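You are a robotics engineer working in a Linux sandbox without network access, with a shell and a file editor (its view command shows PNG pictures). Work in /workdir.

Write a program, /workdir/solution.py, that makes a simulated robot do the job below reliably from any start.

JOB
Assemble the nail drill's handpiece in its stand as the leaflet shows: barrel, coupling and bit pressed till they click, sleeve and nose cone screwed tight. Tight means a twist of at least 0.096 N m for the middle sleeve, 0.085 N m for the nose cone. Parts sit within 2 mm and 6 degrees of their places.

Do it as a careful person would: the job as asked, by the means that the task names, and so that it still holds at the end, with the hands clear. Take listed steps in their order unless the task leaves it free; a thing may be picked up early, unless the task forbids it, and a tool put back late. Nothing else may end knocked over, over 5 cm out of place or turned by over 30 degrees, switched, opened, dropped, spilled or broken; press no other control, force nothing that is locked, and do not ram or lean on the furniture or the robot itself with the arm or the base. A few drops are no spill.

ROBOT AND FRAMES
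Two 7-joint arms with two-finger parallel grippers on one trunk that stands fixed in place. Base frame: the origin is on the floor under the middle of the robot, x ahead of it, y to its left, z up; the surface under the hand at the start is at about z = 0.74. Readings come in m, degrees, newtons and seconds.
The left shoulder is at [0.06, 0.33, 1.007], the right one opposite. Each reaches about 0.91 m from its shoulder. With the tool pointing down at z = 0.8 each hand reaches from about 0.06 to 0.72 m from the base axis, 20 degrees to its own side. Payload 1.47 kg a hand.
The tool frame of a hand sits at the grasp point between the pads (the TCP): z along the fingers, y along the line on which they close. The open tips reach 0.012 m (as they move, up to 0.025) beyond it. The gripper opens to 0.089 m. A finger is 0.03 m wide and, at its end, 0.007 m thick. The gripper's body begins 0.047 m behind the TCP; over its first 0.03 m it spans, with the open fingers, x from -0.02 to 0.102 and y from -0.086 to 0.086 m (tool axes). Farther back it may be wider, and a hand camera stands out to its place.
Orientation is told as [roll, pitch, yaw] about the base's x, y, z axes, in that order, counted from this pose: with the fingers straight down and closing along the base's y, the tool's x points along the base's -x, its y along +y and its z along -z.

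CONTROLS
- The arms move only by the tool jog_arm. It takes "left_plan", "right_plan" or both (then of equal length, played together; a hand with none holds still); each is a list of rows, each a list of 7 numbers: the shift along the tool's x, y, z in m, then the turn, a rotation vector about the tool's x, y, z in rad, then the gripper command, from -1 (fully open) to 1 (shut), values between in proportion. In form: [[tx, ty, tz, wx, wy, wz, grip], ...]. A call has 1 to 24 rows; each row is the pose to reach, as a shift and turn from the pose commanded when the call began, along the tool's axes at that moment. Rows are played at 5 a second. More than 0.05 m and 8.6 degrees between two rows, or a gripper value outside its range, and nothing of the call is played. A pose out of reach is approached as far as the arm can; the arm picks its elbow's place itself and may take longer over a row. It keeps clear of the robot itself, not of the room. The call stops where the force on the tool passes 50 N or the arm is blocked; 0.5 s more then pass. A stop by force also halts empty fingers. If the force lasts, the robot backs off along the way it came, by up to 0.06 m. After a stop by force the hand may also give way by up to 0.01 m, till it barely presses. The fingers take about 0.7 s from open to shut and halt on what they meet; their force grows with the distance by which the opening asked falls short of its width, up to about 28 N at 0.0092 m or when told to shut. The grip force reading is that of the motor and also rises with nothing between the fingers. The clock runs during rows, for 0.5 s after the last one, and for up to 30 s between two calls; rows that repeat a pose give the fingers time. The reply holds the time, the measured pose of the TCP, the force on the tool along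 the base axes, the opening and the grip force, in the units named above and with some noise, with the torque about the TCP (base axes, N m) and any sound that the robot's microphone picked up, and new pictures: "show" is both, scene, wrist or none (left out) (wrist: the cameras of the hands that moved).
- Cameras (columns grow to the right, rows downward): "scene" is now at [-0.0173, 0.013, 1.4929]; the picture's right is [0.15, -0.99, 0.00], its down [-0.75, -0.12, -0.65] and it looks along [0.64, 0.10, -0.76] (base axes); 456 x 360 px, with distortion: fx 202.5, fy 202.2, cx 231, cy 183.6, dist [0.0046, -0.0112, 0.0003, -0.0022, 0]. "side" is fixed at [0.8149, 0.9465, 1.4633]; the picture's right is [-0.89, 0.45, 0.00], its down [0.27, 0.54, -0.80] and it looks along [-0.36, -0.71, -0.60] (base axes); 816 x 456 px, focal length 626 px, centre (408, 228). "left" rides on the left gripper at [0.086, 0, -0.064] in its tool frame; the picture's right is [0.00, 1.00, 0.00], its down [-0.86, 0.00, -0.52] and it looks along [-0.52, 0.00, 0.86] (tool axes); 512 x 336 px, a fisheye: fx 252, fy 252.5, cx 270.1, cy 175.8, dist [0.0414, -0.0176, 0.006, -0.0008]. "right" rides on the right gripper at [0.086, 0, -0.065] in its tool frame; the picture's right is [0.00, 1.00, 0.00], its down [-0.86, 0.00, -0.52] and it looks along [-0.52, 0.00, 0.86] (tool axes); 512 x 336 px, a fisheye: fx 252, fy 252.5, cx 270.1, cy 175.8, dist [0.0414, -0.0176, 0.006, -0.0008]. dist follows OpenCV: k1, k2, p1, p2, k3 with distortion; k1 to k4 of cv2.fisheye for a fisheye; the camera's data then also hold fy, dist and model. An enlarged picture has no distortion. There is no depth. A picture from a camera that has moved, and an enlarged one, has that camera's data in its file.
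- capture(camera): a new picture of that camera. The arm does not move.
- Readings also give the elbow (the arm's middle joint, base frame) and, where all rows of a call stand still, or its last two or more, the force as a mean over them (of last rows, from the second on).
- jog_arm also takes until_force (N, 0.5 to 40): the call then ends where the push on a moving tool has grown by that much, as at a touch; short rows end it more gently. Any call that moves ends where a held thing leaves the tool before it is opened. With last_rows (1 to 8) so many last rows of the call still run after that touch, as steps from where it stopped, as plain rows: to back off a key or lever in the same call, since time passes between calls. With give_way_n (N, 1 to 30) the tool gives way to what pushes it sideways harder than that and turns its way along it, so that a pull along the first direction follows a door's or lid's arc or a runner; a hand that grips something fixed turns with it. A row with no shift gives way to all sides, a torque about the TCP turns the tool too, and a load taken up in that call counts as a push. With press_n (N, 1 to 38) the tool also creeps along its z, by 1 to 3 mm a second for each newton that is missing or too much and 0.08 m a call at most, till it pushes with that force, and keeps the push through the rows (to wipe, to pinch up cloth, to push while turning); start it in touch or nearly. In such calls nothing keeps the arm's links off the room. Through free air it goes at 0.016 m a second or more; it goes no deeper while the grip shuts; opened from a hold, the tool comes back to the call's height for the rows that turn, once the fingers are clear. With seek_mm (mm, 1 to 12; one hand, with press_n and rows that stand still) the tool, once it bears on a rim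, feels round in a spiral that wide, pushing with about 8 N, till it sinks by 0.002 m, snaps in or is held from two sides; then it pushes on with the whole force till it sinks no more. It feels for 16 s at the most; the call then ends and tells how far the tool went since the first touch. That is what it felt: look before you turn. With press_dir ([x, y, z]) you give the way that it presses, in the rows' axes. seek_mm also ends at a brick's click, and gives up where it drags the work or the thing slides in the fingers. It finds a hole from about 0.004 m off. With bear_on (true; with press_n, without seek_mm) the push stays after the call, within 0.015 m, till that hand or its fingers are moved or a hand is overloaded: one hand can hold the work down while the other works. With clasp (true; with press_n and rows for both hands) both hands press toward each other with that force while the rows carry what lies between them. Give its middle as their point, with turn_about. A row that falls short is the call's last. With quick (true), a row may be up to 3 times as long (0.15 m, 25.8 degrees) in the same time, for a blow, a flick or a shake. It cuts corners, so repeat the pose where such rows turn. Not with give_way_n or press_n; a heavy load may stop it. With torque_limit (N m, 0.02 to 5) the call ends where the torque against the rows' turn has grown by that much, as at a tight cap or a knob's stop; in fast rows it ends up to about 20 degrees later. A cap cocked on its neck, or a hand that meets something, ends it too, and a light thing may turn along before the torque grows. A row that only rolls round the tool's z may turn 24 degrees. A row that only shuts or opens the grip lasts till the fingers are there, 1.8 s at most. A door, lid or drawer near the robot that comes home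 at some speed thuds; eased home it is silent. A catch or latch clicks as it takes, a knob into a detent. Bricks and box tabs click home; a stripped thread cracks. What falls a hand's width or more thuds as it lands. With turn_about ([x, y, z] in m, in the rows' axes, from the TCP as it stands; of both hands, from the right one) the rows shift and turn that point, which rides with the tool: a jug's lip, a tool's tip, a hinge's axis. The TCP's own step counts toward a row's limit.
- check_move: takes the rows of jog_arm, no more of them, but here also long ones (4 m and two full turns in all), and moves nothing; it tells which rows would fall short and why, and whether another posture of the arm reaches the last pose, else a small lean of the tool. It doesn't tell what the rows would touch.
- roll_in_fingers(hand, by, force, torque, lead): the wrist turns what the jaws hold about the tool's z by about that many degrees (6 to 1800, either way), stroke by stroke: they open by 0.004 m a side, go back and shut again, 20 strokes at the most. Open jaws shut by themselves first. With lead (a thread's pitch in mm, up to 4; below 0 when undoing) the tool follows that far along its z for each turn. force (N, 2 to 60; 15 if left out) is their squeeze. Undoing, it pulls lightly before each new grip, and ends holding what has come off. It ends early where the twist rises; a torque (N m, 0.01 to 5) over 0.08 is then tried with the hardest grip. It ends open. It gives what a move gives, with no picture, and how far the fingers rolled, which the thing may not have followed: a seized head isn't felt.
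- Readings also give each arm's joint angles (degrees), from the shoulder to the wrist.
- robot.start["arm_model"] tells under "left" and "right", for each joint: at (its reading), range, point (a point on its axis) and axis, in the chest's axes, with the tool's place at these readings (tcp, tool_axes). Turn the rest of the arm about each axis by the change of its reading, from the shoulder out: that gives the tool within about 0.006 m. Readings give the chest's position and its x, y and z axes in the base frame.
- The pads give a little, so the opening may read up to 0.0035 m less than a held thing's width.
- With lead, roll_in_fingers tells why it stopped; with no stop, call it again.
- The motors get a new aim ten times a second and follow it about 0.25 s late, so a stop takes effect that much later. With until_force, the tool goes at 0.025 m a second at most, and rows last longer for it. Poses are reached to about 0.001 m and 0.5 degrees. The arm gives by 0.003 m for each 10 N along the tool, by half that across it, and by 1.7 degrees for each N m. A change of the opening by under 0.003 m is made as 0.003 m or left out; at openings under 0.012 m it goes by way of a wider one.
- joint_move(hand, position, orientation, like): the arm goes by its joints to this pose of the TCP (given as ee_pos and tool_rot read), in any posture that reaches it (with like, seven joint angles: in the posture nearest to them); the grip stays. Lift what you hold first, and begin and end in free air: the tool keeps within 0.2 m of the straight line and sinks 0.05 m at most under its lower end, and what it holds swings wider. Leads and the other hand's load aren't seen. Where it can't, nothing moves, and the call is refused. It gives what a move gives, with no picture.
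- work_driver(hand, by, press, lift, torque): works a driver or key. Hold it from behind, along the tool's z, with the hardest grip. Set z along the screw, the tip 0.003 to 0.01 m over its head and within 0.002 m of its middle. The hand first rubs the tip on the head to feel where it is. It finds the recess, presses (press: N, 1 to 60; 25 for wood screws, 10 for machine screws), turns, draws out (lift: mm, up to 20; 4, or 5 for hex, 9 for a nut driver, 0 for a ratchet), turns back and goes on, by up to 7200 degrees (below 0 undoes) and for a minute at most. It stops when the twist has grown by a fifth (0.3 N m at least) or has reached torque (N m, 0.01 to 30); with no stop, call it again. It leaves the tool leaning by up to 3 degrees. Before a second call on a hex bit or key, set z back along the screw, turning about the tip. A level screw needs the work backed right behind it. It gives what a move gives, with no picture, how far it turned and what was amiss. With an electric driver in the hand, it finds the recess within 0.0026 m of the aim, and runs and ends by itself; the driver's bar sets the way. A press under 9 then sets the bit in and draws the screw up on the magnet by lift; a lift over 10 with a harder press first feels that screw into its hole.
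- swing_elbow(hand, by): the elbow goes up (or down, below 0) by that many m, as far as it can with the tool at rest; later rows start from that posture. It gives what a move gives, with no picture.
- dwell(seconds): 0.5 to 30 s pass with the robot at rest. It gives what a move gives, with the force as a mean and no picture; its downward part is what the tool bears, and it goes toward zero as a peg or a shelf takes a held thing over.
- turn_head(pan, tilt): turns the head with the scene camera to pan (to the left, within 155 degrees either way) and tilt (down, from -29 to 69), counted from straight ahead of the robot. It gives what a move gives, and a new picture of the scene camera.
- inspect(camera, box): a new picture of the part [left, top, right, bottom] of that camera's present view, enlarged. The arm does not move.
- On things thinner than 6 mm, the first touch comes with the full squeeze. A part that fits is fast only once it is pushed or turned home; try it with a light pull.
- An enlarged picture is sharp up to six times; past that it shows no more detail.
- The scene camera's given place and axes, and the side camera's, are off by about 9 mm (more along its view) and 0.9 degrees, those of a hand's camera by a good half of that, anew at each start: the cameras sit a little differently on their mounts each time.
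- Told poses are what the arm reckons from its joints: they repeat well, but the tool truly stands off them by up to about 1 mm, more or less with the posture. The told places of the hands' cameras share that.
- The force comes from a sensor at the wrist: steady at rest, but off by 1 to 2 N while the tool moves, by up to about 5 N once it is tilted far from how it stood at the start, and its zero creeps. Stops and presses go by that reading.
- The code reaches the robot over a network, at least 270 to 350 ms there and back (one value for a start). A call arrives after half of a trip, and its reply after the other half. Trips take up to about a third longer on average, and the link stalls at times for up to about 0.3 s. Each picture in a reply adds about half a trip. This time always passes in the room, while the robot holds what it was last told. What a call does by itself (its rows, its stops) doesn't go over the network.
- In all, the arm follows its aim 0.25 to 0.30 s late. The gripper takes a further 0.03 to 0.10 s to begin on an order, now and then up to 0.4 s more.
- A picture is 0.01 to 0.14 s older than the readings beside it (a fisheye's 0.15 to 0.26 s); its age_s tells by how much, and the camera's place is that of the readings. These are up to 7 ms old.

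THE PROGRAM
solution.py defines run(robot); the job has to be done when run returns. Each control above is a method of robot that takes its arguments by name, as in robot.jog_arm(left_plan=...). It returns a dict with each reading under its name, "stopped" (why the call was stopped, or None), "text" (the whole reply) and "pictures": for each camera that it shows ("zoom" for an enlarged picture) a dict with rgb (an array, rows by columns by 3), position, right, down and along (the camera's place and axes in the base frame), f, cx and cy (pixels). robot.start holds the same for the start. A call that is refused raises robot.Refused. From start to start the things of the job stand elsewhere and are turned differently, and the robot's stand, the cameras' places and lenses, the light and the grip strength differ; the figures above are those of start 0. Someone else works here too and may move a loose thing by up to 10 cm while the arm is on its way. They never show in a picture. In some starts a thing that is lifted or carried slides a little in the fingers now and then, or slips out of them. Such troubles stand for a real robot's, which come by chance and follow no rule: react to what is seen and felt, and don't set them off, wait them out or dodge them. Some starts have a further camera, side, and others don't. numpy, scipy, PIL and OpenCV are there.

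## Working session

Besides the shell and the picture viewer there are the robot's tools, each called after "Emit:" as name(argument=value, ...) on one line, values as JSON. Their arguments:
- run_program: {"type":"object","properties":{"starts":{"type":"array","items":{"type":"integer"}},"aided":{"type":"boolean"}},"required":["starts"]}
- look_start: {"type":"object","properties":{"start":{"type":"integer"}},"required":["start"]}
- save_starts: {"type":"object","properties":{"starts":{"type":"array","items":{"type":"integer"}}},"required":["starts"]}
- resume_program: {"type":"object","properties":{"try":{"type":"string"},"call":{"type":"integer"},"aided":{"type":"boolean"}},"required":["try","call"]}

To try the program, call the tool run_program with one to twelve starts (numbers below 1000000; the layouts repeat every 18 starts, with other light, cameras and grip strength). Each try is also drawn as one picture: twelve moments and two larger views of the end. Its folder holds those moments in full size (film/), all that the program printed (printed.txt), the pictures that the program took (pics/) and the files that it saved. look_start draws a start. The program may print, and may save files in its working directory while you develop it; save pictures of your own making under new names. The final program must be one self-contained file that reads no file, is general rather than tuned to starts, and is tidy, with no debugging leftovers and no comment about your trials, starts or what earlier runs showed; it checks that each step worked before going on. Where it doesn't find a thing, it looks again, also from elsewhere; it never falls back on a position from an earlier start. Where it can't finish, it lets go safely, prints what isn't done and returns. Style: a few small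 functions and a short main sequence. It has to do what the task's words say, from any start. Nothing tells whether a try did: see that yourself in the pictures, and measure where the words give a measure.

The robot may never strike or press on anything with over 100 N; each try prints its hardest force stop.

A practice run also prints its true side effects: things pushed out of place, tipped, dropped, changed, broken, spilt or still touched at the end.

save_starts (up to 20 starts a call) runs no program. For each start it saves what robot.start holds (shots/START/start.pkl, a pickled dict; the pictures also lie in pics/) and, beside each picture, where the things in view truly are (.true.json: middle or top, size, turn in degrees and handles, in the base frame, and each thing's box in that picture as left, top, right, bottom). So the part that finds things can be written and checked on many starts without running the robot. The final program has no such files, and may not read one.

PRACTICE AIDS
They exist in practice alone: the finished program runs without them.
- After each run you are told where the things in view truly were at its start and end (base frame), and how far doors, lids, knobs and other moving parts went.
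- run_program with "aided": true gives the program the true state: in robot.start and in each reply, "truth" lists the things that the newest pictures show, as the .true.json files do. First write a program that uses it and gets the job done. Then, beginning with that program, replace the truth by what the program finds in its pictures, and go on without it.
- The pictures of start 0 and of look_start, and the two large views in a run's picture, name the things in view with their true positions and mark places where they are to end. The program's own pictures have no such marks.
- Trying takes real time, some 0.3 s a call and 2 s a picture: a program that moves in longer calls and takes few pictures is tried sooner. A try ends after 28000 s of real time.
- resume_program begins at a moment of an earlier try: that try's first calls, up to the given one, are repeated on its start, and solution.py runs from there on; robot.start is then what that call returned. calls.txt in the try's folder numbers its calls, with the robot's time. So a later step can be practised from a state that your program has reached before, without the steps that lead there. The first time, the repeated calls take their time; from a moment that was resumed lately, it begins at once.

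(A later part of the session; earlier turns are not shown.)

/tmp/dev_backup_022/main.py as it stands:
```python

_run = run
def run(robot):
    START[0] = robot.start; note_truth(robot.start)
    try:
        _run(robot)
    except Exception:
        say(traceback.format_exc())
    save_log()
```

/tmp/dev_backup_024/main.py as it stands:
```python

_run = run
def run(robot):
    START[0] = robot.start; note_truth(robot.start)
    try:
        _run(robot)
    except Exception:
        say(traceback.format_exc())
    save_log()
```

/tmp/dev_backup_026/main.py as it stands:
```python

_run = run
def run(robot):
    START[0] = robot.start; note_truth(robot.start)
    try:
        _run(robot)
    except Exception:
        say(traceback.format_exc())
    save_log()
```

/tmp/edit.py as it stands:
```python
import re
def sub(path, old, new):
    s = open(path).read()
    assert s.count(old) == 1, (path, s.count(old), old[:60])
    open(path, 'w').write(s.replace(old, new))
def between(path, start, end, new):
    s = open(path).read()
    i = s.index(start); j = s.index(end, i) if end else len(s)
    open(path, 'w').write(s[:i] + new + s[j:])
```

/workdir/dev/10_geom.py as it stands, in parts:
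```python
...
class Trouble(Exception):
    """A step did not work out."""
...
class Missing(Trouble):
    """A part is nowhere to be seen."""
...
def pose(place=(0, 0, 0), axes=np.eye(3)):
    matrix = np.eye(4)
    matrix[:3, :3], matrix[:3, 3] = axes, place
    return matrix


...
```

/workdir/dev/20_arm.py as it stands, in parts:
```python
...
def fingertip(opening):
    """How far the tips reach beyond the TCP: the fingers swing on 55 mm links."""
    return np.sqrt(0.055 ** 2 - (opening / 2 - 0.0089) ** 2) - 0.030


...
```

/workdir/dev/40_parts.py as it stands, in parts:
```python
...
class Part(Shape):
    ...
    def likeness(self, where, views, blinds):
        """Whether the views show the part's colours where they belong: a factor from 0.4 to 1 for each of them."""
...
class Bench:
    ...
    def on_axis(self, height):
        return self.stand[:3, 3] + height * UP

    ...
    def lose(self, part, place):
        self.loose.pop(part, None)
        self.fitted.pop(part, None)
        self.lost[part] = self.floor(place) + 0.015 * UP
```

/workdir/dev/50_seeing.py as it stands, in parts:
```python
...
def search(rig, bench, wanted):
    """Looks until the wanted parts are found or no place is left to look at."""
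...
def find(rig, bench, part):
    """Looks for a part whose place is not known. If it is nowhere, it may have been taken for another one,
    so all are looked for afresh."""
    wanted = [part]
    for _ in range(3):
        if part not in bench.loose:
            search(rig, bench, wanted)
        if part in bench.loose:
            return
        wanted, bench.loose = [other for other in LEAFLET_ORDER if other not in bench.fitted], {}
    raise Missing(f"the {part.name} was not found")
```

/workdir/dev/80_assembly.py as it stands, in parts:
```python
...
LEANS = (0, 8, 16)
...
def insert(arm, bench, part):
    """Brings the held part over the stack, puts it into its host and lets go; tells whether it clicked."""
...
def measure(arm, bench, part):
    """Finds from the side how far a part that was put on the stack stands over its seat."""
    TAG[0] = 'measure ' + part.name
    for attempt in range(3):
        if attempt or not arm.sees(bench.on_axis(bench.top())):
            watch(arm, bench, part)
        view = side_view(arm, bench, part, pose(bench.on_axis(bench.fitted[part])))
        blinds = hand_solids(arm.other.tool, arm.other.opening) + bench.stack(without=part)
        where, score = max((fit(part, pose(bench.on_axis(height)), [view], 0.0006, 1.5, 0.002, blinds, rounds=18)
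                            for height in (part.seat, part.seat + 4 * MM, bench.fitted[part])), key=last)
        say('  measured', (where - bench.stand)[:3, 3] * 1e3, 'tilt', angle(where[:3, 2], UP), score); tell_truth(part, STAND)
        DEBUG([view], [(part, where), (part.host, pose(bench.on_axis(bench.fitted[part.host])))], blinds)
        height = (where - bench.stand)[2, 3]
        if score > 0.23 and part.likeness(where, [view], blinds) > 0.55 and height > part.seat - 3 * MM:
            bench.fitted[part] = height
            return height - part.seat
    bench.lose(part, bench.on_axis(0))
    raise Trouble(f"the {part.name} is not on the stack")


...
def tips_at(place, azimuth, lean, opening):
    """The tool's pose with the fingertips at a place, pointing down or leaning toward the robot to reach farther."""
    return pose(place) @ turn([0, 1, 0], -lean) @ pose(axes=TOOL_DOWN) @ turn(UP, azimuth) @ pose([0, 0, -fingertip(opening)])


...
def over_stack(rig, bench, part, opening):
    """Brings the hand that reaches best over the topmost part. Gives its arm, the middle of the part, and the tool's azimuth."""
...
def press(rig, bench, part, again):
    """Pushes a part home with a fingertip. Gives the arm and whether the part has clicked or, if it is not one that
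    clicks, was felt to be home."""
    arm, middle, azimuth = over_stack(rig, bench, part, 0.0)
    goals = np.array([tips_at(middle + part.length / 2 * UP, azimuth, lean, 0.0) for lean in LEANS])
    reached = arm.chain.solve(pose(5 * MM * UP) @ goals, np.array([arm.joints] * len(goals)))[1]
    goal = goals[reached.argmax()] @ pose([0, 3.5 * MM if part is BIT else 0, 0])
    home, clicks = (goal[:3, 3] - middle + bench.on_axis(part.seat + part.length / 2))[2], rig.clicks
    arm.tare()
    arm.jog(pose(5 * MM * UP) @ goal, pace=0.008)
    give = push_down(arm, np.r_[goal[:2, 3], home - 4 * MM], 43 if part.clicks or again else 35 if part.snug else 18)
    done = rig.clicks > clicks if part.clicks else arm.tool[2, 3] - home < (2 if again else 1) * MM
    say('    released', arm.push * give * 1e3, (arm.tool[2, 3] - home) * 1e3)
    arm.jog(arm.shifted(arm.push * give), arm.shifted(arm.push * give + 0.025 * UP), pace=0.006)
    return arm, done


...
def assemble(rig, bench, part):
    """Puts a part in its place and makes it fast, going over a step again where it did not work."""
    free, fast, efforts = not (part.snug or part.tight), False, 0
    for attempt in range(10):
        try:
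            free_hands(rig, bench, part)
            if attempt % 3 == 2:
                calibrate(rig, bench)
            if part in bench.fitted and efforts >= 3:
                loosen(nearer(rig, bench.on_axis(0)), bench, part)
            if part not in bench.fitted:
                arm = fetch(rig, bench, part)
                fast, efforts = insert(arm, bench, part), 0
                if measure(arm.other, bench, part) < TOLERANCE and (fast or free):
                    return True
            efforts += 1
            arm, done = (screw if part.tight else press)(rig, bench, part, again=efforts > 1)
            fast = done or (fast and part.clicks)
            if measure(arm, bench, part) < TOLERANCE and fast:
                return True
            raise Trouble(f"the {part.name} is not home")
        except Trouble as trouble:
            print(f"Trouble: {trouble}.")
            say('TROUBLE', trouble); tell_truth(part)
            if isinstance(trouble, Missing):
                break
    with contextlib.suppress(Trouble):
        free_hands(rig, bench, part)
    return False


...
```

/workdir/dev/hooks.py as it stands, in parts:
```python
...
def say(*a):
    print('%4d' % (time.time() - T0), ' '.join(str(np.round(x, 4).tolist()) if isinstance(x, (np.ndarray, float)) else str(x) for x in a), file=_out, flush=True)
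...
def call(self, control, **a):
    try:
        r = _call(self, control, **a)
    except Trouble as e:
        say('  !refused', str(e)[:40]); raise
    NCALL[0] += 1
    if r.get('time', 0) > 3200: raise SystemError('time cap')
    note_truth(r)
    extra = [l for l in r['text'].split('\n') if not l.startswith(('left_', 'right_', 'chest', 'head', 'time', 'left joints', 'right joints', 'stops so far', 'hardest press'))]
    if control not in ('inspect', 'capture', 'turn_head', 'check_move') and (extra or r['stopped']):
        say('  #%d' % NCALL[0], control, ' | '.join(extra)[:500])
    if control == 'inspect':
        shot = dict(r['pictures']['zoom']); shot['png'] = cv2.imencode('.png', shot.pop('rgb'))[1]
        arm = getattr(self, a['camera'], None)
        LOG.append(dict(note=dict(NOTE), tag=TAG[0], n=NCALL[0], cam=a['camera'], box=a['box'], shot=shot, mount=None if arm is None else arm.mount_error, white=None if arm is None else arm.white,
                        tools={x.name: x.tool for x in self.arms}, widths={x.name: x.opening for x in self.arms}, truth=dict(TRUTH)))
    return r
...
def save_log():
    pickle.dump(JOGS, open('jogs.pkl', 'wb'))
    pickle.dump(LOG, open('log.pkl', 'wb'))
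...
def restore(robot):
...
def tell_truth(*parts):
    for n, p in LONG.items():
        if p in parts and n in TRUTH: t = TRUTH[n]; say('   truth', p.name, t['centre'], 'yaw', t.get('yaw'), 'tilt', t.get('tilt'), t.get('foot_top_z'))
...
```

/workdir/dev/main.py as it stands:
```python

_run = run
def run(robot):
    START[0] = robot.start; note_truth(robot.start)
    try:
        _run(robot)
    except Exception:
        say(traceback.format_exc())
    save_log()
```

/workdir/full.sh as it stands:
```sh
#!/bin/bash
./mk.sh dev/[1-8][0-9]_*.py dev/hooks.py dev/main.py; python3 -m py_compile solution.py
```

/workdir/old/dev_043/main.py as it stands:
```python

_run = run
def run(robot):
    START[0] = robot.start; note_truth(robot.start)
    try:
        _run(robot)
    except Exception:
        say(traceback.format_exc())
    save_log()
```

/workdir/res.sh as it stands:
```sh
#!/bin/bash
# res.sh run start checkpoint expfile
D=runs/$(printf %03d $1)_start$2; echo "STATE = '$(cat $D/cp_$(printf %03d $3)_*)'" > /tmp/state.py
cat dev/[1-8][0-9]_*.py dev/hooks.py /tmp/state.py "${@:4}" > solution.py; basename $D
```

```bash
cd /workdir; python3 - <<'E'
import sys; sys.path.insert(0,'/tmp')
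from edit import *
between('dev/50_seeing.py','''    wanted = [part]
    for _ in range(3):''',None,'''    if part not in bench.loose:
        search(rig, bench, [part])
    for _ in range(2):
        if part not in bench.loose:
            bench.loose = {}
            search(rig, bench, [other for other in LEAFLET_ORDER if other not in bench.fitted])
    if part not in bench.loose:
        raise Missing(f"the {part.name} was not found")
''')
A='dev/80_assembly.py'
sub(A,'''        if score > 0.23 and part.likeness(where, [view], blinds) > 0.55 and height > part.seat - 3 * MM:
''','''        coloured = part is BEARING or part.likeness(where, [view], blinds) > 0.55  # its seal doesn't show from the side
        if score > 0.23 and coloured and height > part.seat - 3 * MM:
''')
sub(A,'''    """Pushes a part home with a fingertip. Gives the arm and whether the part has clicked or, if it is not one that
    clicks, was felt to be home."""
    arm, middle, azimuth = over_stack(rig, bench, part, 0.0)
    goals = np.array([tips_at(middle + part.length / 2 * UP, azimuth, lean, 0.0) for lean in LEANS])
''','''    """Pushes a part home with the fingertips, astride the spindle for the ring. Gives the arm and whether the part has
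    clicked or, if it is not one that clicks, was felt to be home."""
    opening = part.width - 3 * MM if part is RING else 0.0
    arm, middle, azimuth = over_stack(rig, bench, part, opening)
    goals = np.array([tips_at(middle + part.length / 2 * UP, azimuth, lean, opening) for lean in LEANS])
''')
sub(A,"    arm.jog(pose(5 * MM * UP) @ goal, pace=0.008)\n","    arm.jog(pose(5 * MM * UP) @ goal, pace=0.005, until_force=8)\n")
sub(A,"    free, fast, efforts = not (part.snug or part.tight), False, 0\n","    free, placed, fast, efforts = not (part.snug or part.tight), False, False, 0\n")
sub(A,"                fast, efforts = insert(arm, bench, part), 0\n","                fast, placed, efforts = insert(arm, bench, part), True, 0\n")
sub(A,'''            if isinstance(trouble, Missing):
                break
''','''            if isinstance(trouble, Missing):
                if not placed:
                    break
                bench.fitted[part], placed, efforts = part.seat, False, 0  # it may be on the stack after all
''')
E
cat /tmp/eb.py; ls runs/040_start12[0-3]/cp_* | head -40
```

```text
_observe = observe
def observe(arm, bench, part):
    change = _observe(arm, bench, part)
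    where = arm.tool @ arm.held
    inward = unit((arm.chain.points[0] - bench.on_axis(0)) * [1, 1, 0])
    arm.held = inverse(arm.tool) @ along(where[:3, 3], -arm.tool[:3, 2] + 0.07 * inward, where[:3, 0])
    return change
def run(robot):
    rig, bench, _ = restore(robot)
    try:
        say('RESULT', assemble(rig, bench, BEARING)); tell_truth(BEARING, STAND)
    except Exception:
        say(traceback.format_exc())
    save_log()
runs/040_start120/cp_117_searched.txt
runs/040_start120/cp_192_done_barrel.txt
runs/040_start120/cp_227_done_motor.txt
runs/040_start120/cp_309_done_coupling.txt
runs/040_start120/cp_366_done_middle_sleeve.txt
runs/040_start120/cp_436_done_bearing.txt
runs/040_start120/cp_469_done_spindle.txt
runs/040_start120/cp_504_done_lock_ring.txt
runs/040_start120/cp_566_done_nose_cone.txt
runs/040_start120/cp_605_done_bit.txt
runs/040_start121/cp_123_searched.txt
runs/040_start121/cp_193_done_barrel.txt
runs/040_start121/cp_227_done_motor.txt
runs/040_start121/cp_311_done_coupling.txt
runs/040_start121/cp_373_done_middle_sleeve.txt
runs/040_start121/cp_450_done_bearing.txt
runs/040_start121/cp_510_done_spindle.txt
runs/040_start121/cp_547_done_lock_ring.txt
runs/040_start121/cp_613_done_nose_cone.txt
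runs/040_start121/cp_652_done_bit.txt
runs/040_start122/cp_118_searched.txt
runs/040_start122/cp_207_done_barrel.txt
runs/040_start122/cp_252_done_motor.txt
runs/040_start122/cp_338_done_coupling.txt
runs/040_start122/cp_404_done_middle_sleeve.txt
runs/040_start122/cp_508_done_bearing.txt
runs/040_start122/cp_546_done_spindle.txt
runs/040_start122/cp_583_done_lock_ring.txt
runs/040_start122/cp_643_done_nose_cone.txt
runs/040_start122/cp_683_done_bit.txt
runs/040_start123/cp_243_searched.txt
runs/040_start123/cp_315_done_barrel.txt
runs/040_start123/cp_350_done_motor.txt
runs/040_start123/cp_422_done_coupling.txt
runs/040_start123/cp_481_done_middle_sleeve.txt
runs/040_start123/cp_554_done_bearing.txt
runs/040_start123/cp_591_done_spindle.txt
runs/040_start123/cp_625_done_lock_ring.txt
runs/040_start123/cp_687_done_nose_cone.txt
runs/040_start123/cp_745_done_bit.txt
```

```bash
cd /workdir; sed -i 's/> 3200: raise/> 5200: raise/' dev/hooks.py; cat > /tmp/er.py <<'E'
_measure = measure
FAIL = [1]
def measure(arm, bench, part):
    if FAIL:
        FAIL.pop(); bench.lose(part, bench.on_axis(0))
        raise Trouble(f"the {part.name} is not on the stack")
    return _measure(arm, bench, part)
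def run(robot):
    rig, bench, _ = restore(robot)
    try:
        say('RESULT', assemble(rig, bench, RING)); tell_truth(RING, STAND)
    except Exception:
        say(traceback.format_exc())
    save_log()
E
./res.sh 40 120 469 /tmp/er.py
```

```text
040_start120
```

Emit:
resume_program(try="040_start120", call=469, aided=true)

```text
start 120: the program ran to its end; ended at 2366 s after 588 calls; force stops 0; side effects: none; picture: runs/045_start120/film.png
truly, at the start (base frame, m): handpiece stand middle [0.684, -0.054, 0.772], turned -165.0 degrees; drill motor middle [0.789, 0.231, 0.774], turned 155.0 degrees; ball bearing middle [0.692, -0.15, 0.76], turned -90.0 degrees; chuck spindle middle [0.692, -0.215, 0.777], turned -90.0 degrees; lock ring middle [0.612, -0.159, 0.758], turned 58.0 degrees; handpiece barrel middle [0.587, 0.156, 0.762], turned 79.0 degrees; shaft coupling middle [0.667, 0.149, 0.755], turned -108.0 degrees; middle sleeve middle [0.767, 0.091, 0.754], turned 2.0 degrees; nose cone middle [0.529, -0.196, 0.754], turned -28.0 degrees; carbide barrel bit middle [0.606, -0.25, 0.769], turned -90.0 degrees; handpiece lesson board middle [0.642, -0.05, 0.755], turned -90.0 degrees
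truly, at the end (base frame, m): handpiece stand middle [0.684, -0.054, 0.772], turned -165.0 degrees; drill motor middle [0.684, -0.054, 0.813], turned 127.0 degrees; ball bearing middle [0.684, -0.054, 0.886], turned -71.0 degrees; chuck spindle middle [0.684, -0.054, 0.88], turned -56.0 degrees; lock ring middle [0.683, -0.054, 0.868], turned 29.0 degrees; handpiece barrel middle [0.684, -0.054, 0.797], turned 142.0 degrees; shaft coupling middle [0.684, -0.054, 0.848], turned 90.0 degrees; middle sleeve middle [0.684, -0.054, 0.852], turned -64.0 degrees; nose cone middle [0.529, -0.196, 0.754], turned -28.0 degrees; carbide barrel bit middle [0.606, -0.25, 0.769], turned -90.0 degrees; handpiece lesson board middle [0.642, -0.05, 0.755], turned -90.0 degrees; leaflet middle [0.913, -0.075, 0.873], turned -80.0 degrees; pink t-shirt middle [0.749, -0.467, 0.784], its own corners (two of the hem, then the upper outer ends) [[0.655, -0.475, 0.743], [0.759, -0.449, 0.742], [0.668, -0.596, 0.752], [0.68, -0.408, 0.741]], the middle of its top edge [0.859, -0.499, 0.745], 12% lying open
truly, parts that move: red desk lamp lower arm turns from -35 (shut) to 35 (open) degrees: 0 at the start, 0 to 0 on the way, 0 at the end; red desk lamp swivel turns from -150 (shut) to 150 (open) degrees: -0 at the start, -0 to -0 on the way, -0 at the end
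Trouble: the lock ring is not on the stack.
Trouble: the lock ring was not found.
```

```bash
cd /workdir; grep "found" runs/045_start120/out.txt | cut -c1-120 | awk '{print $4,$5,$6}' | sort | uniq -c | sort -k2 | tail -25; tail -n 16 runs/045_start120/out.txt | cut -c1-170; ./full.sh
```

```text
      2 bit 0.00 alt
      1 bit 0.13 alt
      1 bit 0.43 alt
      1 bit 0.52 alt
      1 lock ring 0.00
      1 lock ring was
      1 nose cone 0.00
      2 nose cone 0.06
      3 nose cone 0.07
      1 nose cone 0.08
      2 nose cone 0.09
      1 nose cone 0.10
      1 nose cone 0.12
      2 nose cone 0.35
3213     press [0.5898, 0.0008, 4.0073] [0.0, -1.4, 10.3]
3217     press [0.5898, 0.1008, 4.0073] [-0.3, -1.6, 11.5]
3221     press [0.2898, 0.2008, 3.9073] [0.5, -1.6, 13.7]
3225     press [0.0898, 0.1008, 3.9073] [0.7, -1.0, 15.0]
3229     press [0.0898, 0.1008, 3.8073] [-0.3, -2.0, 16.0]
3238     press [-0.1102, 0.4008, 4.2073] [0.5, -1.0, 16.2]
3245     press [-0.2102, 0.5008, 4.2073] [-0.5, -1.4, 18.2]
3245     released [3.7978, 0.9076, 15.36] 0.2073
3257   #1053 jog_arm stopped in row 7 (right hand): the held thing left the tool; the commanded pose is now the measured one
3263     register middle sleeve 0.3996 [-0.3483, -0.169, 0.8101] 0.4146 from -64 0
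3263   measured [-0.5754, 1.2278, 106.209] tilt 0.9385 0.4832
3263    truth lock ring [0.683, -0.054, 0.868] yaw 29.0 tilt 0 [0.859, 0.877]
3263    truth stand [0.684, -0.054, 0.772] yaw -165.0 tilt 0 [0.749, 0.795]
3263 RESULT True
3263    truth lock ring [0.683, -0.054, 0.868] yaw 29.0 tilt 0 [0.859, 0.877]
3263    truth stand [0.684, -0.054, 0.772] yaw -165.0 tilt 0 [0.749, 0.795]
```

Emit:
run_program(starts=[144,145,146,147,148,149,150,151,152,153,154,155], aided=true)

```text
start 144: the program ran to its end; ended at 1518 s after 634 calls; force stops 0; side effects: none; picture: runs/046_start144/film.png
truly, at the start (base frame, m): handpiece stand middle [0.652, 0.15, 0.772], turned -90.0 degrees; drill motor middle [0.617, 0.354, 0.783], turned -39.0 degrees; ball bearing middle [0.692, 0.05, 0.76], turned -90.0 degrees; chuck spindle middle [0.692, -0.015, 0.777], turned -90.0 degrees; lock ring middle [0.735, -0.118, 0.758], turned -78.0 degrees; handpiece barrel middle [0.698, 0.413, 0.762], turned -119.0 degrees; shaft coupling middle [0.735, 0.124, 0.755], turned -99.0 degrees; middle sleeve middle [0.749, 0.228, 0.761], turned -5.0 degrees; nose cone middle [0.699, -0.158, 0.752], turned 168.0 degrees; carbide barrel bit middle [0.606, -0.05, 0.769], turned -90.0 degrees; pink t-shirt middle [0.749, -0.267, 0.784], its own corners (two of the hem, then the upper outer ends) [[0.655, -0.275, 0.743], [0.759, -0.249, 0.742], [0.668, -0.396, 0.752], [0.68, -0.208, 0.741]], the middle of its top edge [0.859, -0.299, 0.745], 12% lying open
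truly, at the end (base frame, m): handpiece stand middle [0.652, 0.15, 0.772], turned -90.0 degrees; drill motor middle [0.651, 0.15, 0.813], turned -113.0 degrees; ball bearing middle [0.651, 0.15, 0.886], turned -130.0 degrees; chuck spindle middle [0.651, 0.15, 0.88], turned -121.0 degrees; lock ring middle [0.651, 0.15, 0.868], turned -35.0 degrees; handpiece barrel middle [0.652, 0.15, 0.797], turned 87.0 degrees; shaft coupling middle [0.651, 0.15, 0.848], turned 103.0 degrees; middle sleeve middle [0.652, 0.15, 0.852], turned 94.0 degrees; nose cone middle [0.651, 0.15, 0.892], turned 172.0 degrees; carbide barrel bit middle [0.651, 0.15, 0.915], turned -54.0 degrees
The handpiece is assembled.

start 145: the program ran to its end; ended at 3869 s after 1592 calls; force stops 0; side effects: none; picture: runs/046_start145/film.png
truly, at the start (base frame, m): handpiece stand middle [0.663, -0.071, 0.772], turned 0.0 degrees; drill motor middle [0.687, 0.243, 0.774], turned 158.0 degrees; ball bearing middle [0.652, -0.153, 0.76], turned -90.0 degrees; chuck spindle middle [0.652, -0.218, 0.777], turned -90.0 degrees; lock ring middle [0.52, -0.078, 0.758], turned -144.0 degrees; handpiece barrel middle [0.638, 0.285, 0.753], turned 66.0 degrees; shaft coupling middle [0.73, 0.013, 0.746], turned 35.0 degrees; middle sleeve middle [0.609, 0.057, 0.763], turned -47.0 degrees; nose cone middle [0.435, -0.159, 0.751], turned -82.0 degrees; carbide barrel bit middle [0.566, -0.253, 0.769], turned -90.0 degrees; handpiece lesson board middle [0.603, -0.053, 0.755], turned -90.0 degrees
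truly, at the end (base frame, m): handpiece stand middle [0.663, -0.072, 0.772], turned 0.0 degrees; drill motor middle [0.663, -0.071, 0.813], turned -170.0 degrees; ball bearing middle [0.663, -0.072, 0.886], turned -73.0 degrees; chuck spindle middle [0.663, -0.072, 0.88], turned -99.0 degrees; lock ring middle [0.663, -0.072, 0.868], turned 54.0 degrees; handpiece barrel middle [0.663, -0.072, 0.797], turned 134.0 degrees; shaft coupling middle [0.663, -0.071, 0.848], turned -8.0 degrees; middle sleeve middle [0.663, -0.072, 0.852], turned 136.0 degrees; nose cone middle [0.663, -0.072, 0.892], turned -96.0 degrees; carbide barrel bit middle [0.663, -0.072, 0.915], turned 164.0 degrees; pink t-shirt middle [0.699, -0.467, 0.784], its own corners (two of the hem, then the upper outer ends) [[0.605, -0.475, 0.743], [0.709, -0.449, 0.742], [0.618, -0.596, 0.752], [0.63, -0.408, 0.741]], the middle of its top edge [0.809, -0.499, 0.745], 12% lying open
truly, parts that move: red desk lamp lower arm turns from -35 (shut) to 35 (open) degrees: 0 at the start, 0 to 0 on the way, 0 at the end; red desk lamp swivel turns from -150 (shut) to 150 (open) degrees: -0 at the start, -0 to -0 on the way, -0 at the end; television remote next button slides from 0 (shut) to 2 (open) mm: -0 at the start, -0 to -0 on the way, -0 at the end
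Trouble: the coupling is not on the stack.
Trouble: the coupling was not found.
Trouble: the coupling sits askew.
Trouble: the coupling was not made out from above.
Trouble: the coupling was not made out from above.
Trouble: the fingers missed the coupling.
Trouble: the fingers missed the coupling.
Trouble: the fingers missed the coupling.
Trouble: the fingers missed the coupling.
The handpiece is assembled.

start 146: the program ran to its end; ended at 1499 s after 616 calls; force stops 0; side effects: none; picture: runs/046_start146/film.png
truly, at the start (base frame, m): handpiece stand middle [0.602, 0.0, 0.772], turned -90.0 degrees; drill motor middle [0.619, 0.225, 0.783], turned -112.0 degrees; ball bearing middle [0.642, -0.1, 0.76], turned -90.0 degrees; chuck spindle middle [0.642, -0.165, 0.777], turned -90.0 degrees; lock ring middle [0.508, -0.165, 0.758], turned 18.0 degrees; handpiece barrel middle [0.631, 0.323, 0.753], turned -16.0 degrees; shaft coupling middle [0.705, 0.022, 0.749], turned 15.0 degrees; middle sleeve middle [0.71, 0.077, 0.753], turned 11.0 degrees; nose cone middle [0.51, -0.017, 0.763], turned 140.0 degrees; carbide barrel bit middle [0.556, -0.2, 0.769], turned -90.0 degrees; handpiece lesson board middle [0.592, 0.0, 0.755], turned -90.0 degrees; pink t-shirt middle [0.699, -0.417, 0.784], its own corners (two of the hem, then the upper outer ends) [[0.605, -0.425, 0.743], [0.709, -0.399, 0.742], [0.618, -0.546, 0.752], [0.63, -0.358, 0.741]], the middle of its top edge [0.809, -0.449, 0.745], 12% lying open
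truly, at the end (base frame, m): handpiece stand middle [0.602, 0.0, 0.772], turned -90.0 degrees; drill motor middle [0.602, 0.0, 0.813], turned 168.0 degrees; ball bearing middle [0.602, 0.0, 0.886], turned -119.0 degrees; chuck spindle middle [0.602, 0.0, 0.879], turned -66.0 degrees; lock ring middle [0.602, 0.0, 0.868], turned 26.0 degrees; handpiece barrel middle [0.602, 0.0, 0.797], turned 80.0 degrees; shaft coupling middle [0.602, 0.0, 0.848], turned 35.0 degrees; middle sleeve middle [0.602, 0.0, 0.852], turned 26.0 degrees; nose cone middle [0.602, 0.0, 0.892], turned 133.0 degrees; carbide barrel bit middle [0.602, 0.0, 0.914], turned 162.0 degrees; pink t-shirt middle [0.699, -0.417, 0.784], its own corners (two of the hem, then the upper outer ends) [[0.605, -0.425, 0.743], [0.709, -0.399, 0.742], [0.618, -0.546, 0.752], [0.63, -0.358, 0.741]], the middle of its top edge [0.809, -0.449, 0.745], 12% lying open
The handpiece is assembled.

start 147: the program ran to its end; ended at 1442 s after 584 calls; force stops 0; side effects: none; picture: runs/046_start147/film.png
truly, at the start (base frame, m): handpiece stand middle [0.596, 0.09, 0.772], turned -17.0 degrees; drill motor middle [0.667, 0.329, 0.783], turned 143.0 degrees; ball bearing middle [0.642, -0.05, 0.76], turned -90.0 degrees; chuck spindle middle [0.642, -0.115, 0.777], turned -90.0 degrees; lock ring middle [0.583, -0.238, 0.754], turned 37.0 degrees; handpiece barrel middle [0.544, 0.398, 0.753], turned 150.0 degrees; shaft coupling middle [0.601, 0.273, 0.755], turned 90.0 degrees; middle sleeve middle [0.737, 0.113, 0.753], turned 14.0 degrees; nose cone middle [0.674, -0.182, 0.763], turned 34.0 degrees; carbide barrel bit middle [0.556, -0.15, 0.769], turned -90.0 degrees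; handpiece lesson board middle [0.592, 0.05, 0.755], turned -90.0 degrees
truly, at the end (base frame, m): handpiece stand middle [0.596, 0.09, 0.772], turned -17.0 degrees; drill motor middle [0.597, 0.09, 0.813], turned 101.0 degrees; ball bearing middle [0.596, 0.09, 0.886], turned -93.0 degrees; chuck spindle middle [0.596, 0.09, 0.88], turned -125.0 degrees; lock ring middle [0.596, 0.091, 0.868], turned -158.0 degrees; handpiece barrel middle [0.596, 0.09, 0.797], turned 75.0 degrees; shaft coupling middle [0.596, 0.09, 0.848], turned 151.0 degrees; middle sleeve middle [0.596, 0.09, 0.852], turned -68.0 degrees; nose cone middle [0.596, 0.09, 0.892], turned 44.0 degrees; carbide barrel bit middle [0.596, 0.09, 0.915], turned -68.0 degrees; pink t-shirt middle [0.699, -0.367, 0.784], its own corners (two of the hem, then the upper outer ends) [[0.605, -0.375, 0.743], [0.709, -0.349, 0.742], [0.618, -0.496, 0.752], [0.63, -0.308, 0.741]], the middle of its top edge [0.809, -0.399, 0.745], 12% lying open
The handpiece is assembled.

start 148: the program ran to its end; ended at 1581 s after 654 calls; force stops 0; side effects: none; picture: runs/046_start148/film.png
truly, at the start (base frame, m): handpiece stand middle [0.63, -0.005, 0.772], turned -14.0 degrees; drill motor middle [0.673, 0.331, 0.774], turned 31.0 degrees; ball bearing middle [0.642, -0.1, 0.76], turned -90.0 degrees; chuck spindle middle [0.642, -0.165, 0.777], turned -90.0 degrees; lock ring middle [0.62, -0.29, 0.754], turned 91.0 degrees; handpiece barrel middle [0.668, 0.277, 0.762], turned -139.0 degrees; shaft coupling middle [0.706, 0.19, 0.746], turned -162.0 degrees; middle sleeve middle [0.601, 0.224, 0.762], turned 150.0 degrees; nose cone middle [0.505, 0.035, 0.763], turned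 -122.0 degrees; carbide barrel bit middle [0.556, -0.2, 0.769], turned -90.0 degrees; handpiece lesson board middle [0.592, 0.0, 0.755], turned -90.0 degrees
truly, at the end (base frame, m): handpiece stand middle [0.63, -0.005, 0.772], turned -14.0 degrees; drill motor middle [0.63, -0.004, 0.813], turned -25.0 degrees; ball bearing middle [0.629, -0.004, 0.886], turned -96.0 degrees; chuck spindle middle [0.629, -0.004, 0.879], turned -73.0 degrees; lock ring middle [0.629, -0.004, 0.868], turned -116.0 degrees; handpiece barrel middle [0.63, -0.004, 0.797], turned 94.0 degrees; shaft coupling middle [0.629, -0.004, 0.848], turned 119.0 degrees; middle sleeve middle [0.629, -0.004, 0.852], turned -95.0 degrees; nose cone middle [0.629, -0.004, 0.892], turned -115.0 degrees; carbide barrel bit middle [0.629, -0.004, 0.914], turned 91.0 degrees; pink t-shirt middle [0.699, -0.417, 0.784], its own corners (two of the hem, then the upper outer ends) [[0.605, -0.425, 0.743], [0.709, -0.399, 0.742], [0.618, -0.546, 0.752], [0.63, -0.358, 0.741]], the middle of its top edge [0.809, -0.449, 0.745], 12% lying open
The handpiece is assembled.

start 149: the program ran to its end; ended at 1566 s after 652 calls; force stops 0; side effects: none; picture: runs/046_start149/film.png
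truly, at the start (base frame, m): handpiece stand middle [0.618, 0.033, 0.772], turned 17.0 degrees; drill motor middle [0.548, 0.19, 0.783], turned 145.0 degrees; ball bearing middle [0.643, -0.099, 0.76], turned -89.0 degrees; chuck spindle middle [0.643, -0.164, 0.777], turned -90.0 degrees; lock ring middle [0.639, -0.276, 0.758], turned 98.0 degrees; handpiece barrel middle [0.79, 0.264, 0.753], turned -10.0 degrees; shaft coupling middle [0.588, -0.075, 0.755], turned 174.0 degrees; middle sleeve middle [0.679, 0.172, 0.763], turned -73.0 degrees; nose cone middle [0.572, -0.169, 0.763], turned 165.0 degrees; carbide barrel bit middle [0.559, -0.199, 0.769], turned -89.0 degrees; pink t-shirt middle [0.699, -0.417, 0.784], its own corners (two of the hem, then the upper outer ends) [[0.605, -0.425, 0.743], [0.709, -0.399, 0.742], [0.618, -0.546, 0.752], [0.63, -0.358, 0.741]], the middle of its top edge [0.809, -0.449, 0.745], 12% lying open
truly, at the end (base frame, m): handpiece stand middle [0.618, 0.033, 0.772], turned 17.0 degrees; drill motor middle [0.617, 0.034, 0.813], turned 80.0 degrees; ball bearing middle [0.617, 0.034, 0.886], turned -87.0 degrees; chuck spindle middle [0.617, 0.034, 0.88], turned -88.0 degrees; lock ring middle [0.617, 0.033, 0.868], turned 148.0 degrees; handpiece barrel middle [0.618, 0.033, 0.797], turned 68.0 degrees; shaft coupling middle [0.617, 0.034, 0.848], turned 114.0 degrees; middle sleeve middle [0.617, 0.033, 0.852], turned 102.0 degrees; nose cone middle [0.617, 0.034, 0.892], turned -155.0 degrees; carbide barrel bit middle [0.616, 0.034, 0.914], turned -77.0 degrees; pink t-shirt middle [0.699, -0.417, 0.784], its own corners (two of the hem, then the upper outer ends) [[0.605, -0.425, 0.743], [0.709, -0.399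, 0.742], [0.618, -0.546, 0.752], [0.63, -0.358, 0.741]], the middle of its top edge [0.809, -0.449, 0.745], 12% lying open
The handpiece is assembled.

start 150: the program ran to its end; ended at 1695 s after 679 calls; force stops 0; side effects: none; picture: runs/046_start150/film.png
truly, at the start (base frame, m): handpiece stand middle [0.602, 0.1, 0.772], turned -90.0 degrees; drill motor middle [0.685, 0.341, 0.783], turned -26.0 degrees; ball bearing middle [0.642, 0.0, 0.76], turned -90.0 degrees; chuck spindle middle [0.642, -0.065, 0.777], turned -90.0 degrees; lock ring middle [0.509, 0.005, 0.758], turned -91.0 degrees; handpiece barrel middle [0.597, 0.369, 0.762], turned 13.0 degrees; shaft coupling middle [0.715, 0.08, 0.746], turned 26.0 degrees; middle sleeve middle [0.716, 0.167, 0.754], turned 14.0 degrees; nose cone middle [0.726, -0.145, 0.751], turned -40.0 degrees; carbide barrel bit middle [0.556, -0.1, 0.769], turned -90.0 degrees; handpiece lesson board middle [0.592, 0.1, 0.755], turned -90.0 degrees
truly, at the end (base frame, m): handpiece stand middle [0.602, 0.1, 0.772], turned -90.0 degrees; drill motor middle [0.602, 0.1, 0.813], turned -72.0 degrees; ball bearing middle [0.603, 0.1, 0.886], turned -92.0 degrees; chuck spindle middle [0.603, 0.1, 0.88], turned -93.0 degrees; lock ring middle [0.602, 0.1, 0.868], turned -89.0 degrees; handpiece barrel middle [0.602, 0.1, 0.797], turned 124.0 degrees; shaft coupling middle [0.603, 0.1, 0.848], turned 102.0 degrees; middle sleeve middle [0.603, 0.1, 0.852], turned 66.0 degrees; nose cone middle [0.603, 0.1, 0.892], turned -116.0 degrees; carbide barrel bit middle [0.603, 0.1, 0.915], turned -92.0 degrees; pink t-shirt middle [0.699, -0.317, 0.784], its own corners (two of the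 hem, then the upper outer ends) [[0.605, -0.325, 0.743], [0.709, -0.299, 0.742], [0.618, -0.446, 0.752], [0.63, -0.258, 0.741]], the middle of its top edge [0.809, -0.349, 0.745], 12% lying open
The handpiece is assembled.

start 151: the program ran to its end; ended at 1509 s after 603 calls; force stops 0; side effects: none; picture: runs/046_start151/film.png
truly, at the start (base frame, m): handpiece stand middle [0.602, 0.05, 0.772], turned -90.0 degrees; drill motor middle [0.542, 0.307, 0.783], turned 3.0 degrees; ball bearing middle [0.642, -0.05, 0.76], turned -90.0 degrees; chuck spindle middle [0.642, -0.115, 0.777], turned -90.0 degrees; lock ring middle [0.535, -0.12, 0.758], turned 6.0 degrees; handpiece barrel middle [0.658, 0.351, 0.753], turned 13.0 degrees; shaft coupling middle [0.707, 0.149, 0.746], turned -95.0 degrees; middle sleeve middle [0.618, 0.241, 0.763], turned -86.0 degrees; nose cone middle [0.577, 0.19, 0.763], turned -147.0 degrees; carbide barrel bit middle [0.556, -0.15, 0.769], turned -90.0 degrees; handpiece lesson board middle [0.592, 0.05, 0.755], turned -90.0 degrees; pink t-shirt middle [0.699, -0.367, 0.784], its own corners (two of the hem, then the upper outer ends) [[0.605, -0.375, 0.743], [0.709, -0.349, 0.742], [0.618, -0.496, 0.752], [0.63, -0.308, 0.741]], the middle of its top edge [0.809, -0.399, 0.745], 12% lying open
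truly, at the end (base frame, m): handpiece stand middle [0.602, 0.05, 0.772], turned -90.0 degrees; drill motor middle [0.601, 0.05, 0.814], turned -43.0 degrees; ball bearing middle [0.6, 0.05, 0.886], turned -33.0 degrees; chuck spindle middle [0.6, 0.049, 0.88], turned -74.0 degrees; lock ring middle [0.6, 0.05, 0.868], turned -14.0 degrees; handpiece barrel middle [0.601, 0.05, 0.797], turned 122.0 degrees; shaft coupling middle [0.6, 0.05, 0.848], turned 100.0 degrees; middle sleeve middle [0.6, 0.05, 0.852], turned 166.0 degrees; nose cone middle [0.6, 0.05, 0.892], turned -138.0 degrees; carbide barrel bit middle [0.599, 0.05, 0.915], turned -57.0 degrees; pink t-shirt middle [0.699, -0.367, 0.784], its own corners (two of the hem, then the upper outer ends) [[0.605, -0.375, 0.743], [0.709, -0.349, 0.742], [0.618, -0.496, 0.752], [0.63, -0.308, 0.741]], the middle of its top edge [0.809, -0.399, 0.745], 12% lying open
The handpiece is assembled.

start 152: the program ran to its end; ended at 1506 s after 646 calls; force stops 1, the hardest at 50 N; side effects: none; picture: runs/046_start152/film.png
truly, at the start (base frame, m): handpiece stand middle [0.652, 0.05, 0.772], turned -90.0 degrees; drill motor middle [0.769, 0.372, 0.774], turned -132.0 degrees; ball bearing middle [0.692, -0.05, 0.76], turned -90.0 degrees; chuck spindle middle [0.692, -0.115, 0.777], turned -90.0 degrees; lock ring middle [0.591, -0.098, 0.758], turned 143.0 degrees; handpiece barrel middle [0.637, 0.328, 0.762], turned -111.0 degrees; shaft coupling middle [0.649, -0.055, 0.755], turned -65.0 degrees; middle sleeve middle [0.649, 0.17, 0.763], turned -39.0 degrees; nose cone middle [0.608, -0.043, 0.763], turned 113.0 degrees; carbide barrel bit middle [0.606, -0.15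, 0.769], turned -90.0 degrees; handpiece lesson board middle [0.642, 0.05, 0.755], turned -90.0 degrees
truly, at the end (base frame, m): handpiece stand middle [0.652, 0.05, 0.772], turned -90.0 degrees; drill motor middle [0.653, 0.05, 0.813], turned -177.0 degrees; ball bearing middle [0.653, 0.049, 0.886], turned -63.0 degrees; chuck spindle middle [0.653, 0.049, 0.88], turned -60.0 degrees; lock ring middle [0.653, 0.049, 0.868], turned 122.0 degrees; handpiece barrel middle [0.652, 0.05, 0.797], turned 129.0 degrees; shaft coupling middle [0.653, 0.049, 0.848], turned 89.0 degrees; middle sleeve middle [0.653, 0.05, 0.852], turned -163.0 degrees; nose cone middle [0.653, 0.05, 0.892], turned 103.0 degrees; carbide barrel bit middle [0.653, 0.049, 0.914], turned -80.0 degrees
Trouble: the bearing is not home.
The handpiece is assembled.

start 153: the program ran to its end; ended at 1487 s after 628 calls; force stops 0; side effects: none; picture: runs/046_start153/film.png
truly, at the start (base frame, m): handpiece stand middle [0.608, 0.002, 0.772], turned -89.0 degrees; drill motor middle [0.613, 0.348, 0.774], turned -151.0 degrees; ball bearing middle [0.649, -0.098, 0.76], turned -89.0 degrees; chuck spindle middle [0.649, -0.163, 0.777], turned -89.0 degrees; lock ring middle [0.52, -0.095, 0.758], turned -14.0 degrees; handpiece barrel middle [0.54, 0.2, 0.762], turned 96.0 degrees; shaft coupling middle [0.622, 0.139, 0.755], turned -138.0 degrees; middle sleeve middle [0.683, 0.168, 0.763], turned -79.0 degrees; nose cone middle [0.533, -0.178, 0.763], turned -166.0 degrees; carbide barrel bit middle [0.564, -0.199, 0.769], turned -89.0 degrees; pink t-shirt middle [0.699, -0.417, 0.784], its own corners (two of the hem, then the upper outer ends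) [[0.605, -0.425, 0.743], [0.709, -0.399, 0.742], [0.618, -0.546, 0.752], [0.63, -0.358, 0.741]], the middle of its top edge [0.809, -0.449, 0.745], 12% lying open; handpiece lesson board middle [0.598, 0.002, 0.755], turned -89.0 degrees
truly, at the end (base frame, m): handpiece stand middle [0.608, 0.001, 0.772], turned -90.0 degrees; drill motor middle [0.608, 0.002, 0.813], turned 139.0 degrees; ball bearing middle [0.608, 0.002, 0.886], turned -47.0 degrees; chuck spindle middle [0.608, 0.002, 0.879], turned -118.0 degrees; lock ring middle [0.608, 0.001, 0.868], turned -10.0 degrees; handpiece barrel middle [0.608, 0.001, 0.797], turned -124.0 degrees; shaft coupling middle [0.608, 0.002, 0.848], turned 91.0 degrees; middle sleeve middle [0.608, 0.002, 0.852], turned -125.0 degrees; nose cone middle [0.608, 0.002, 0.892], turned -146.0 degrees; carbide barrel bit middle [0.609, 0.002, 0.914], turned 104.0 degrees; pink t-shirt middle [0.699, -0.417, 0.784], its own corners (two of the hem, then the upper outer ends) [[0.605, -0.425, 0.743], [0.709, -0.399, 0.742], [0.618, -0.546, 0.752], [0.63, -0.358, 0.741]], the middle of its top edge [0.809, -0.449, 0.745], 12% lying open
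The handpiece is assembled.

start 154: the program ran to its end; ended at 1541 s after 639 calls; force stops 0; side effects: none; picture: runs/046_start154/film.png
truly, at the start (base frame, m): handpiece stand middle [0.602, 0.0, 0.772], turned -90.0 degrees; drill motor middle [0.603, 0.226, 0.783], turned 144.0 degrees; ball bearing middle [0.642, -0.1, 0.76], turned -90.0 degrees; chuck spindle middle [0.642, -0.165, 0.777], turned -90.0 degrees; lock ring middle [0.687, -0.237, 0.758], turned -131.0 degrees; handpiece barrel middle [0.705, 0.356, 0.753], turned -100.0 degrees; shaft coupling middle [0.706, 0.204, 0.746], turned -74.0 degrees; middle sleeve middle [0.611, 0.136, 0.763], turned -103.0 degrees; nose cone middle [0.66, -0.31, 0.752], turned -3.0 degrees; carbide barrel bit middle [0.556, -0.2, 0.769], turned -90.0 degrees; handpiece lesson board middle [0.592, 0.0, 0.755], turned -90.0 degrees
truly, at the end (base frame, m): handpiece stand middle [0.602, 0.0, 0.772], turned -90.0 degrees; drill motor middle [0.602, 0.0, 0.813], turned 105.0 degrees; ball bearing middle [0.602, 0.0, 0.886], turned -85.0 degrees; chuck spindle middle [0.601, 0.0, 0.879], turned -67.0 degrees; lock ring middle [0.602, 0.0, 0.868], turned -119.0 degrees; handpiece barrel middle [0.602, 0.0, 0.797], turned 168.0 degrees; shaft coupling middle [0.602, 0.0, 0.848], turned 82.0 degrees; middle sleeve middle [0.602, 0.0, 0.852], turned -171.0 degrees; nose cone middle [0.602, 0.0, 0.892], turned 155.0 degrees; carbide barrel bit middle [0.601, 0.0, 0.914], turned 140.0 degrees; pink t-shirt middle [0.699, -0.417, 0.784], its own corners (two of the hem, then the upper outer ends) [[0.605, -0.425, 0.743], [0.709, -0.399, 0.742], [0.618, -0.546, 0.752], [0.63, -0.358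, 0.741]], the middle of its top edge [0.809, -0.449, 0.745], 12% lying open
The handpiece is assembled.

start 155: the program ran to its end; ended at 1484 s after 623 calls; force stops 0; side effects: none; picture: runs/046_start155/film.png
truly, at the start (base frame, m): handpiece stand middle [0.634, -0.057, 0.772], turned -115.0 degrees; drill motor middle [0.596, 0.269, 0.774], turned 41.0 degrees; ball bearing middle [0.642, -0.15, 0.76], turned -90.0 degrees; chuck spindle middle [0.642, -0.215, 0.777], turned -90.0 degrees; lock ring middle [0.634, -0.317, 0.758], turned 20.0 degrees; handpiece barrel middle [0.764, 0.16, 0.753], turned 141.0 degrees; shaft coupling middle [0.71, 0.077, 0.746], turned -142.0 degrees; middle sleeve middle [0.597, 0.101, 0.763], turned 162.0 degrees; nose cone middle [0.528, -0.234, 0.763], turned 95.0 degrees; carbide barrel bit middle [0.556, -0.25, 0.769], turned -90.0 degrees; handpiece lesson board middle [0.592, -0.05, 0.755], turned -90.0 degrees
truly, at the end (base frame, m): handpiece stand middle [0.634, -0.056, 0.772], turned -115.0 degrees; drill motor middle [0.634, -0.056, 0.814], turned -17.0 degrees; ball bearing middle [0.633, -0.056, 0.886], turned -67.0 degrees; chuck spindle middle [0.633, -0.056, 0.88], turned -95.0 degrees; lock ring middle [0.633, -0.056, 0.868], turned 0.0 degrees; handpiece barrel middle [0.634, -0.056, 0.797], turned -47.0 degrees; shaft coupling middle [0.634, -0.056, 0.848], turned -133.0 degrees; middle sleeve middle [0.633, -0.056, 0.852], turned 123.0 degrees; nose cone middle [0.633, -0.056, 0.892], turned -15.0 degrees; carbide barrel bit middle [0.633, -0.056, 0.914], turned 108.0 degrees; pink t-shirt middle [0.699, -0.467, 0.784], its own corners (two of the hem,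 then the upper outer ends) [[0.605, -0.475, 0.743], [0.709, -0.449, 0.742], [0.618, -0.596, 0.752], [0.63, -0.408, 0.741]], the middle of its top edge [0.809, -0.499, 0.745], 12% lying open
The handpiece is assembled.
```

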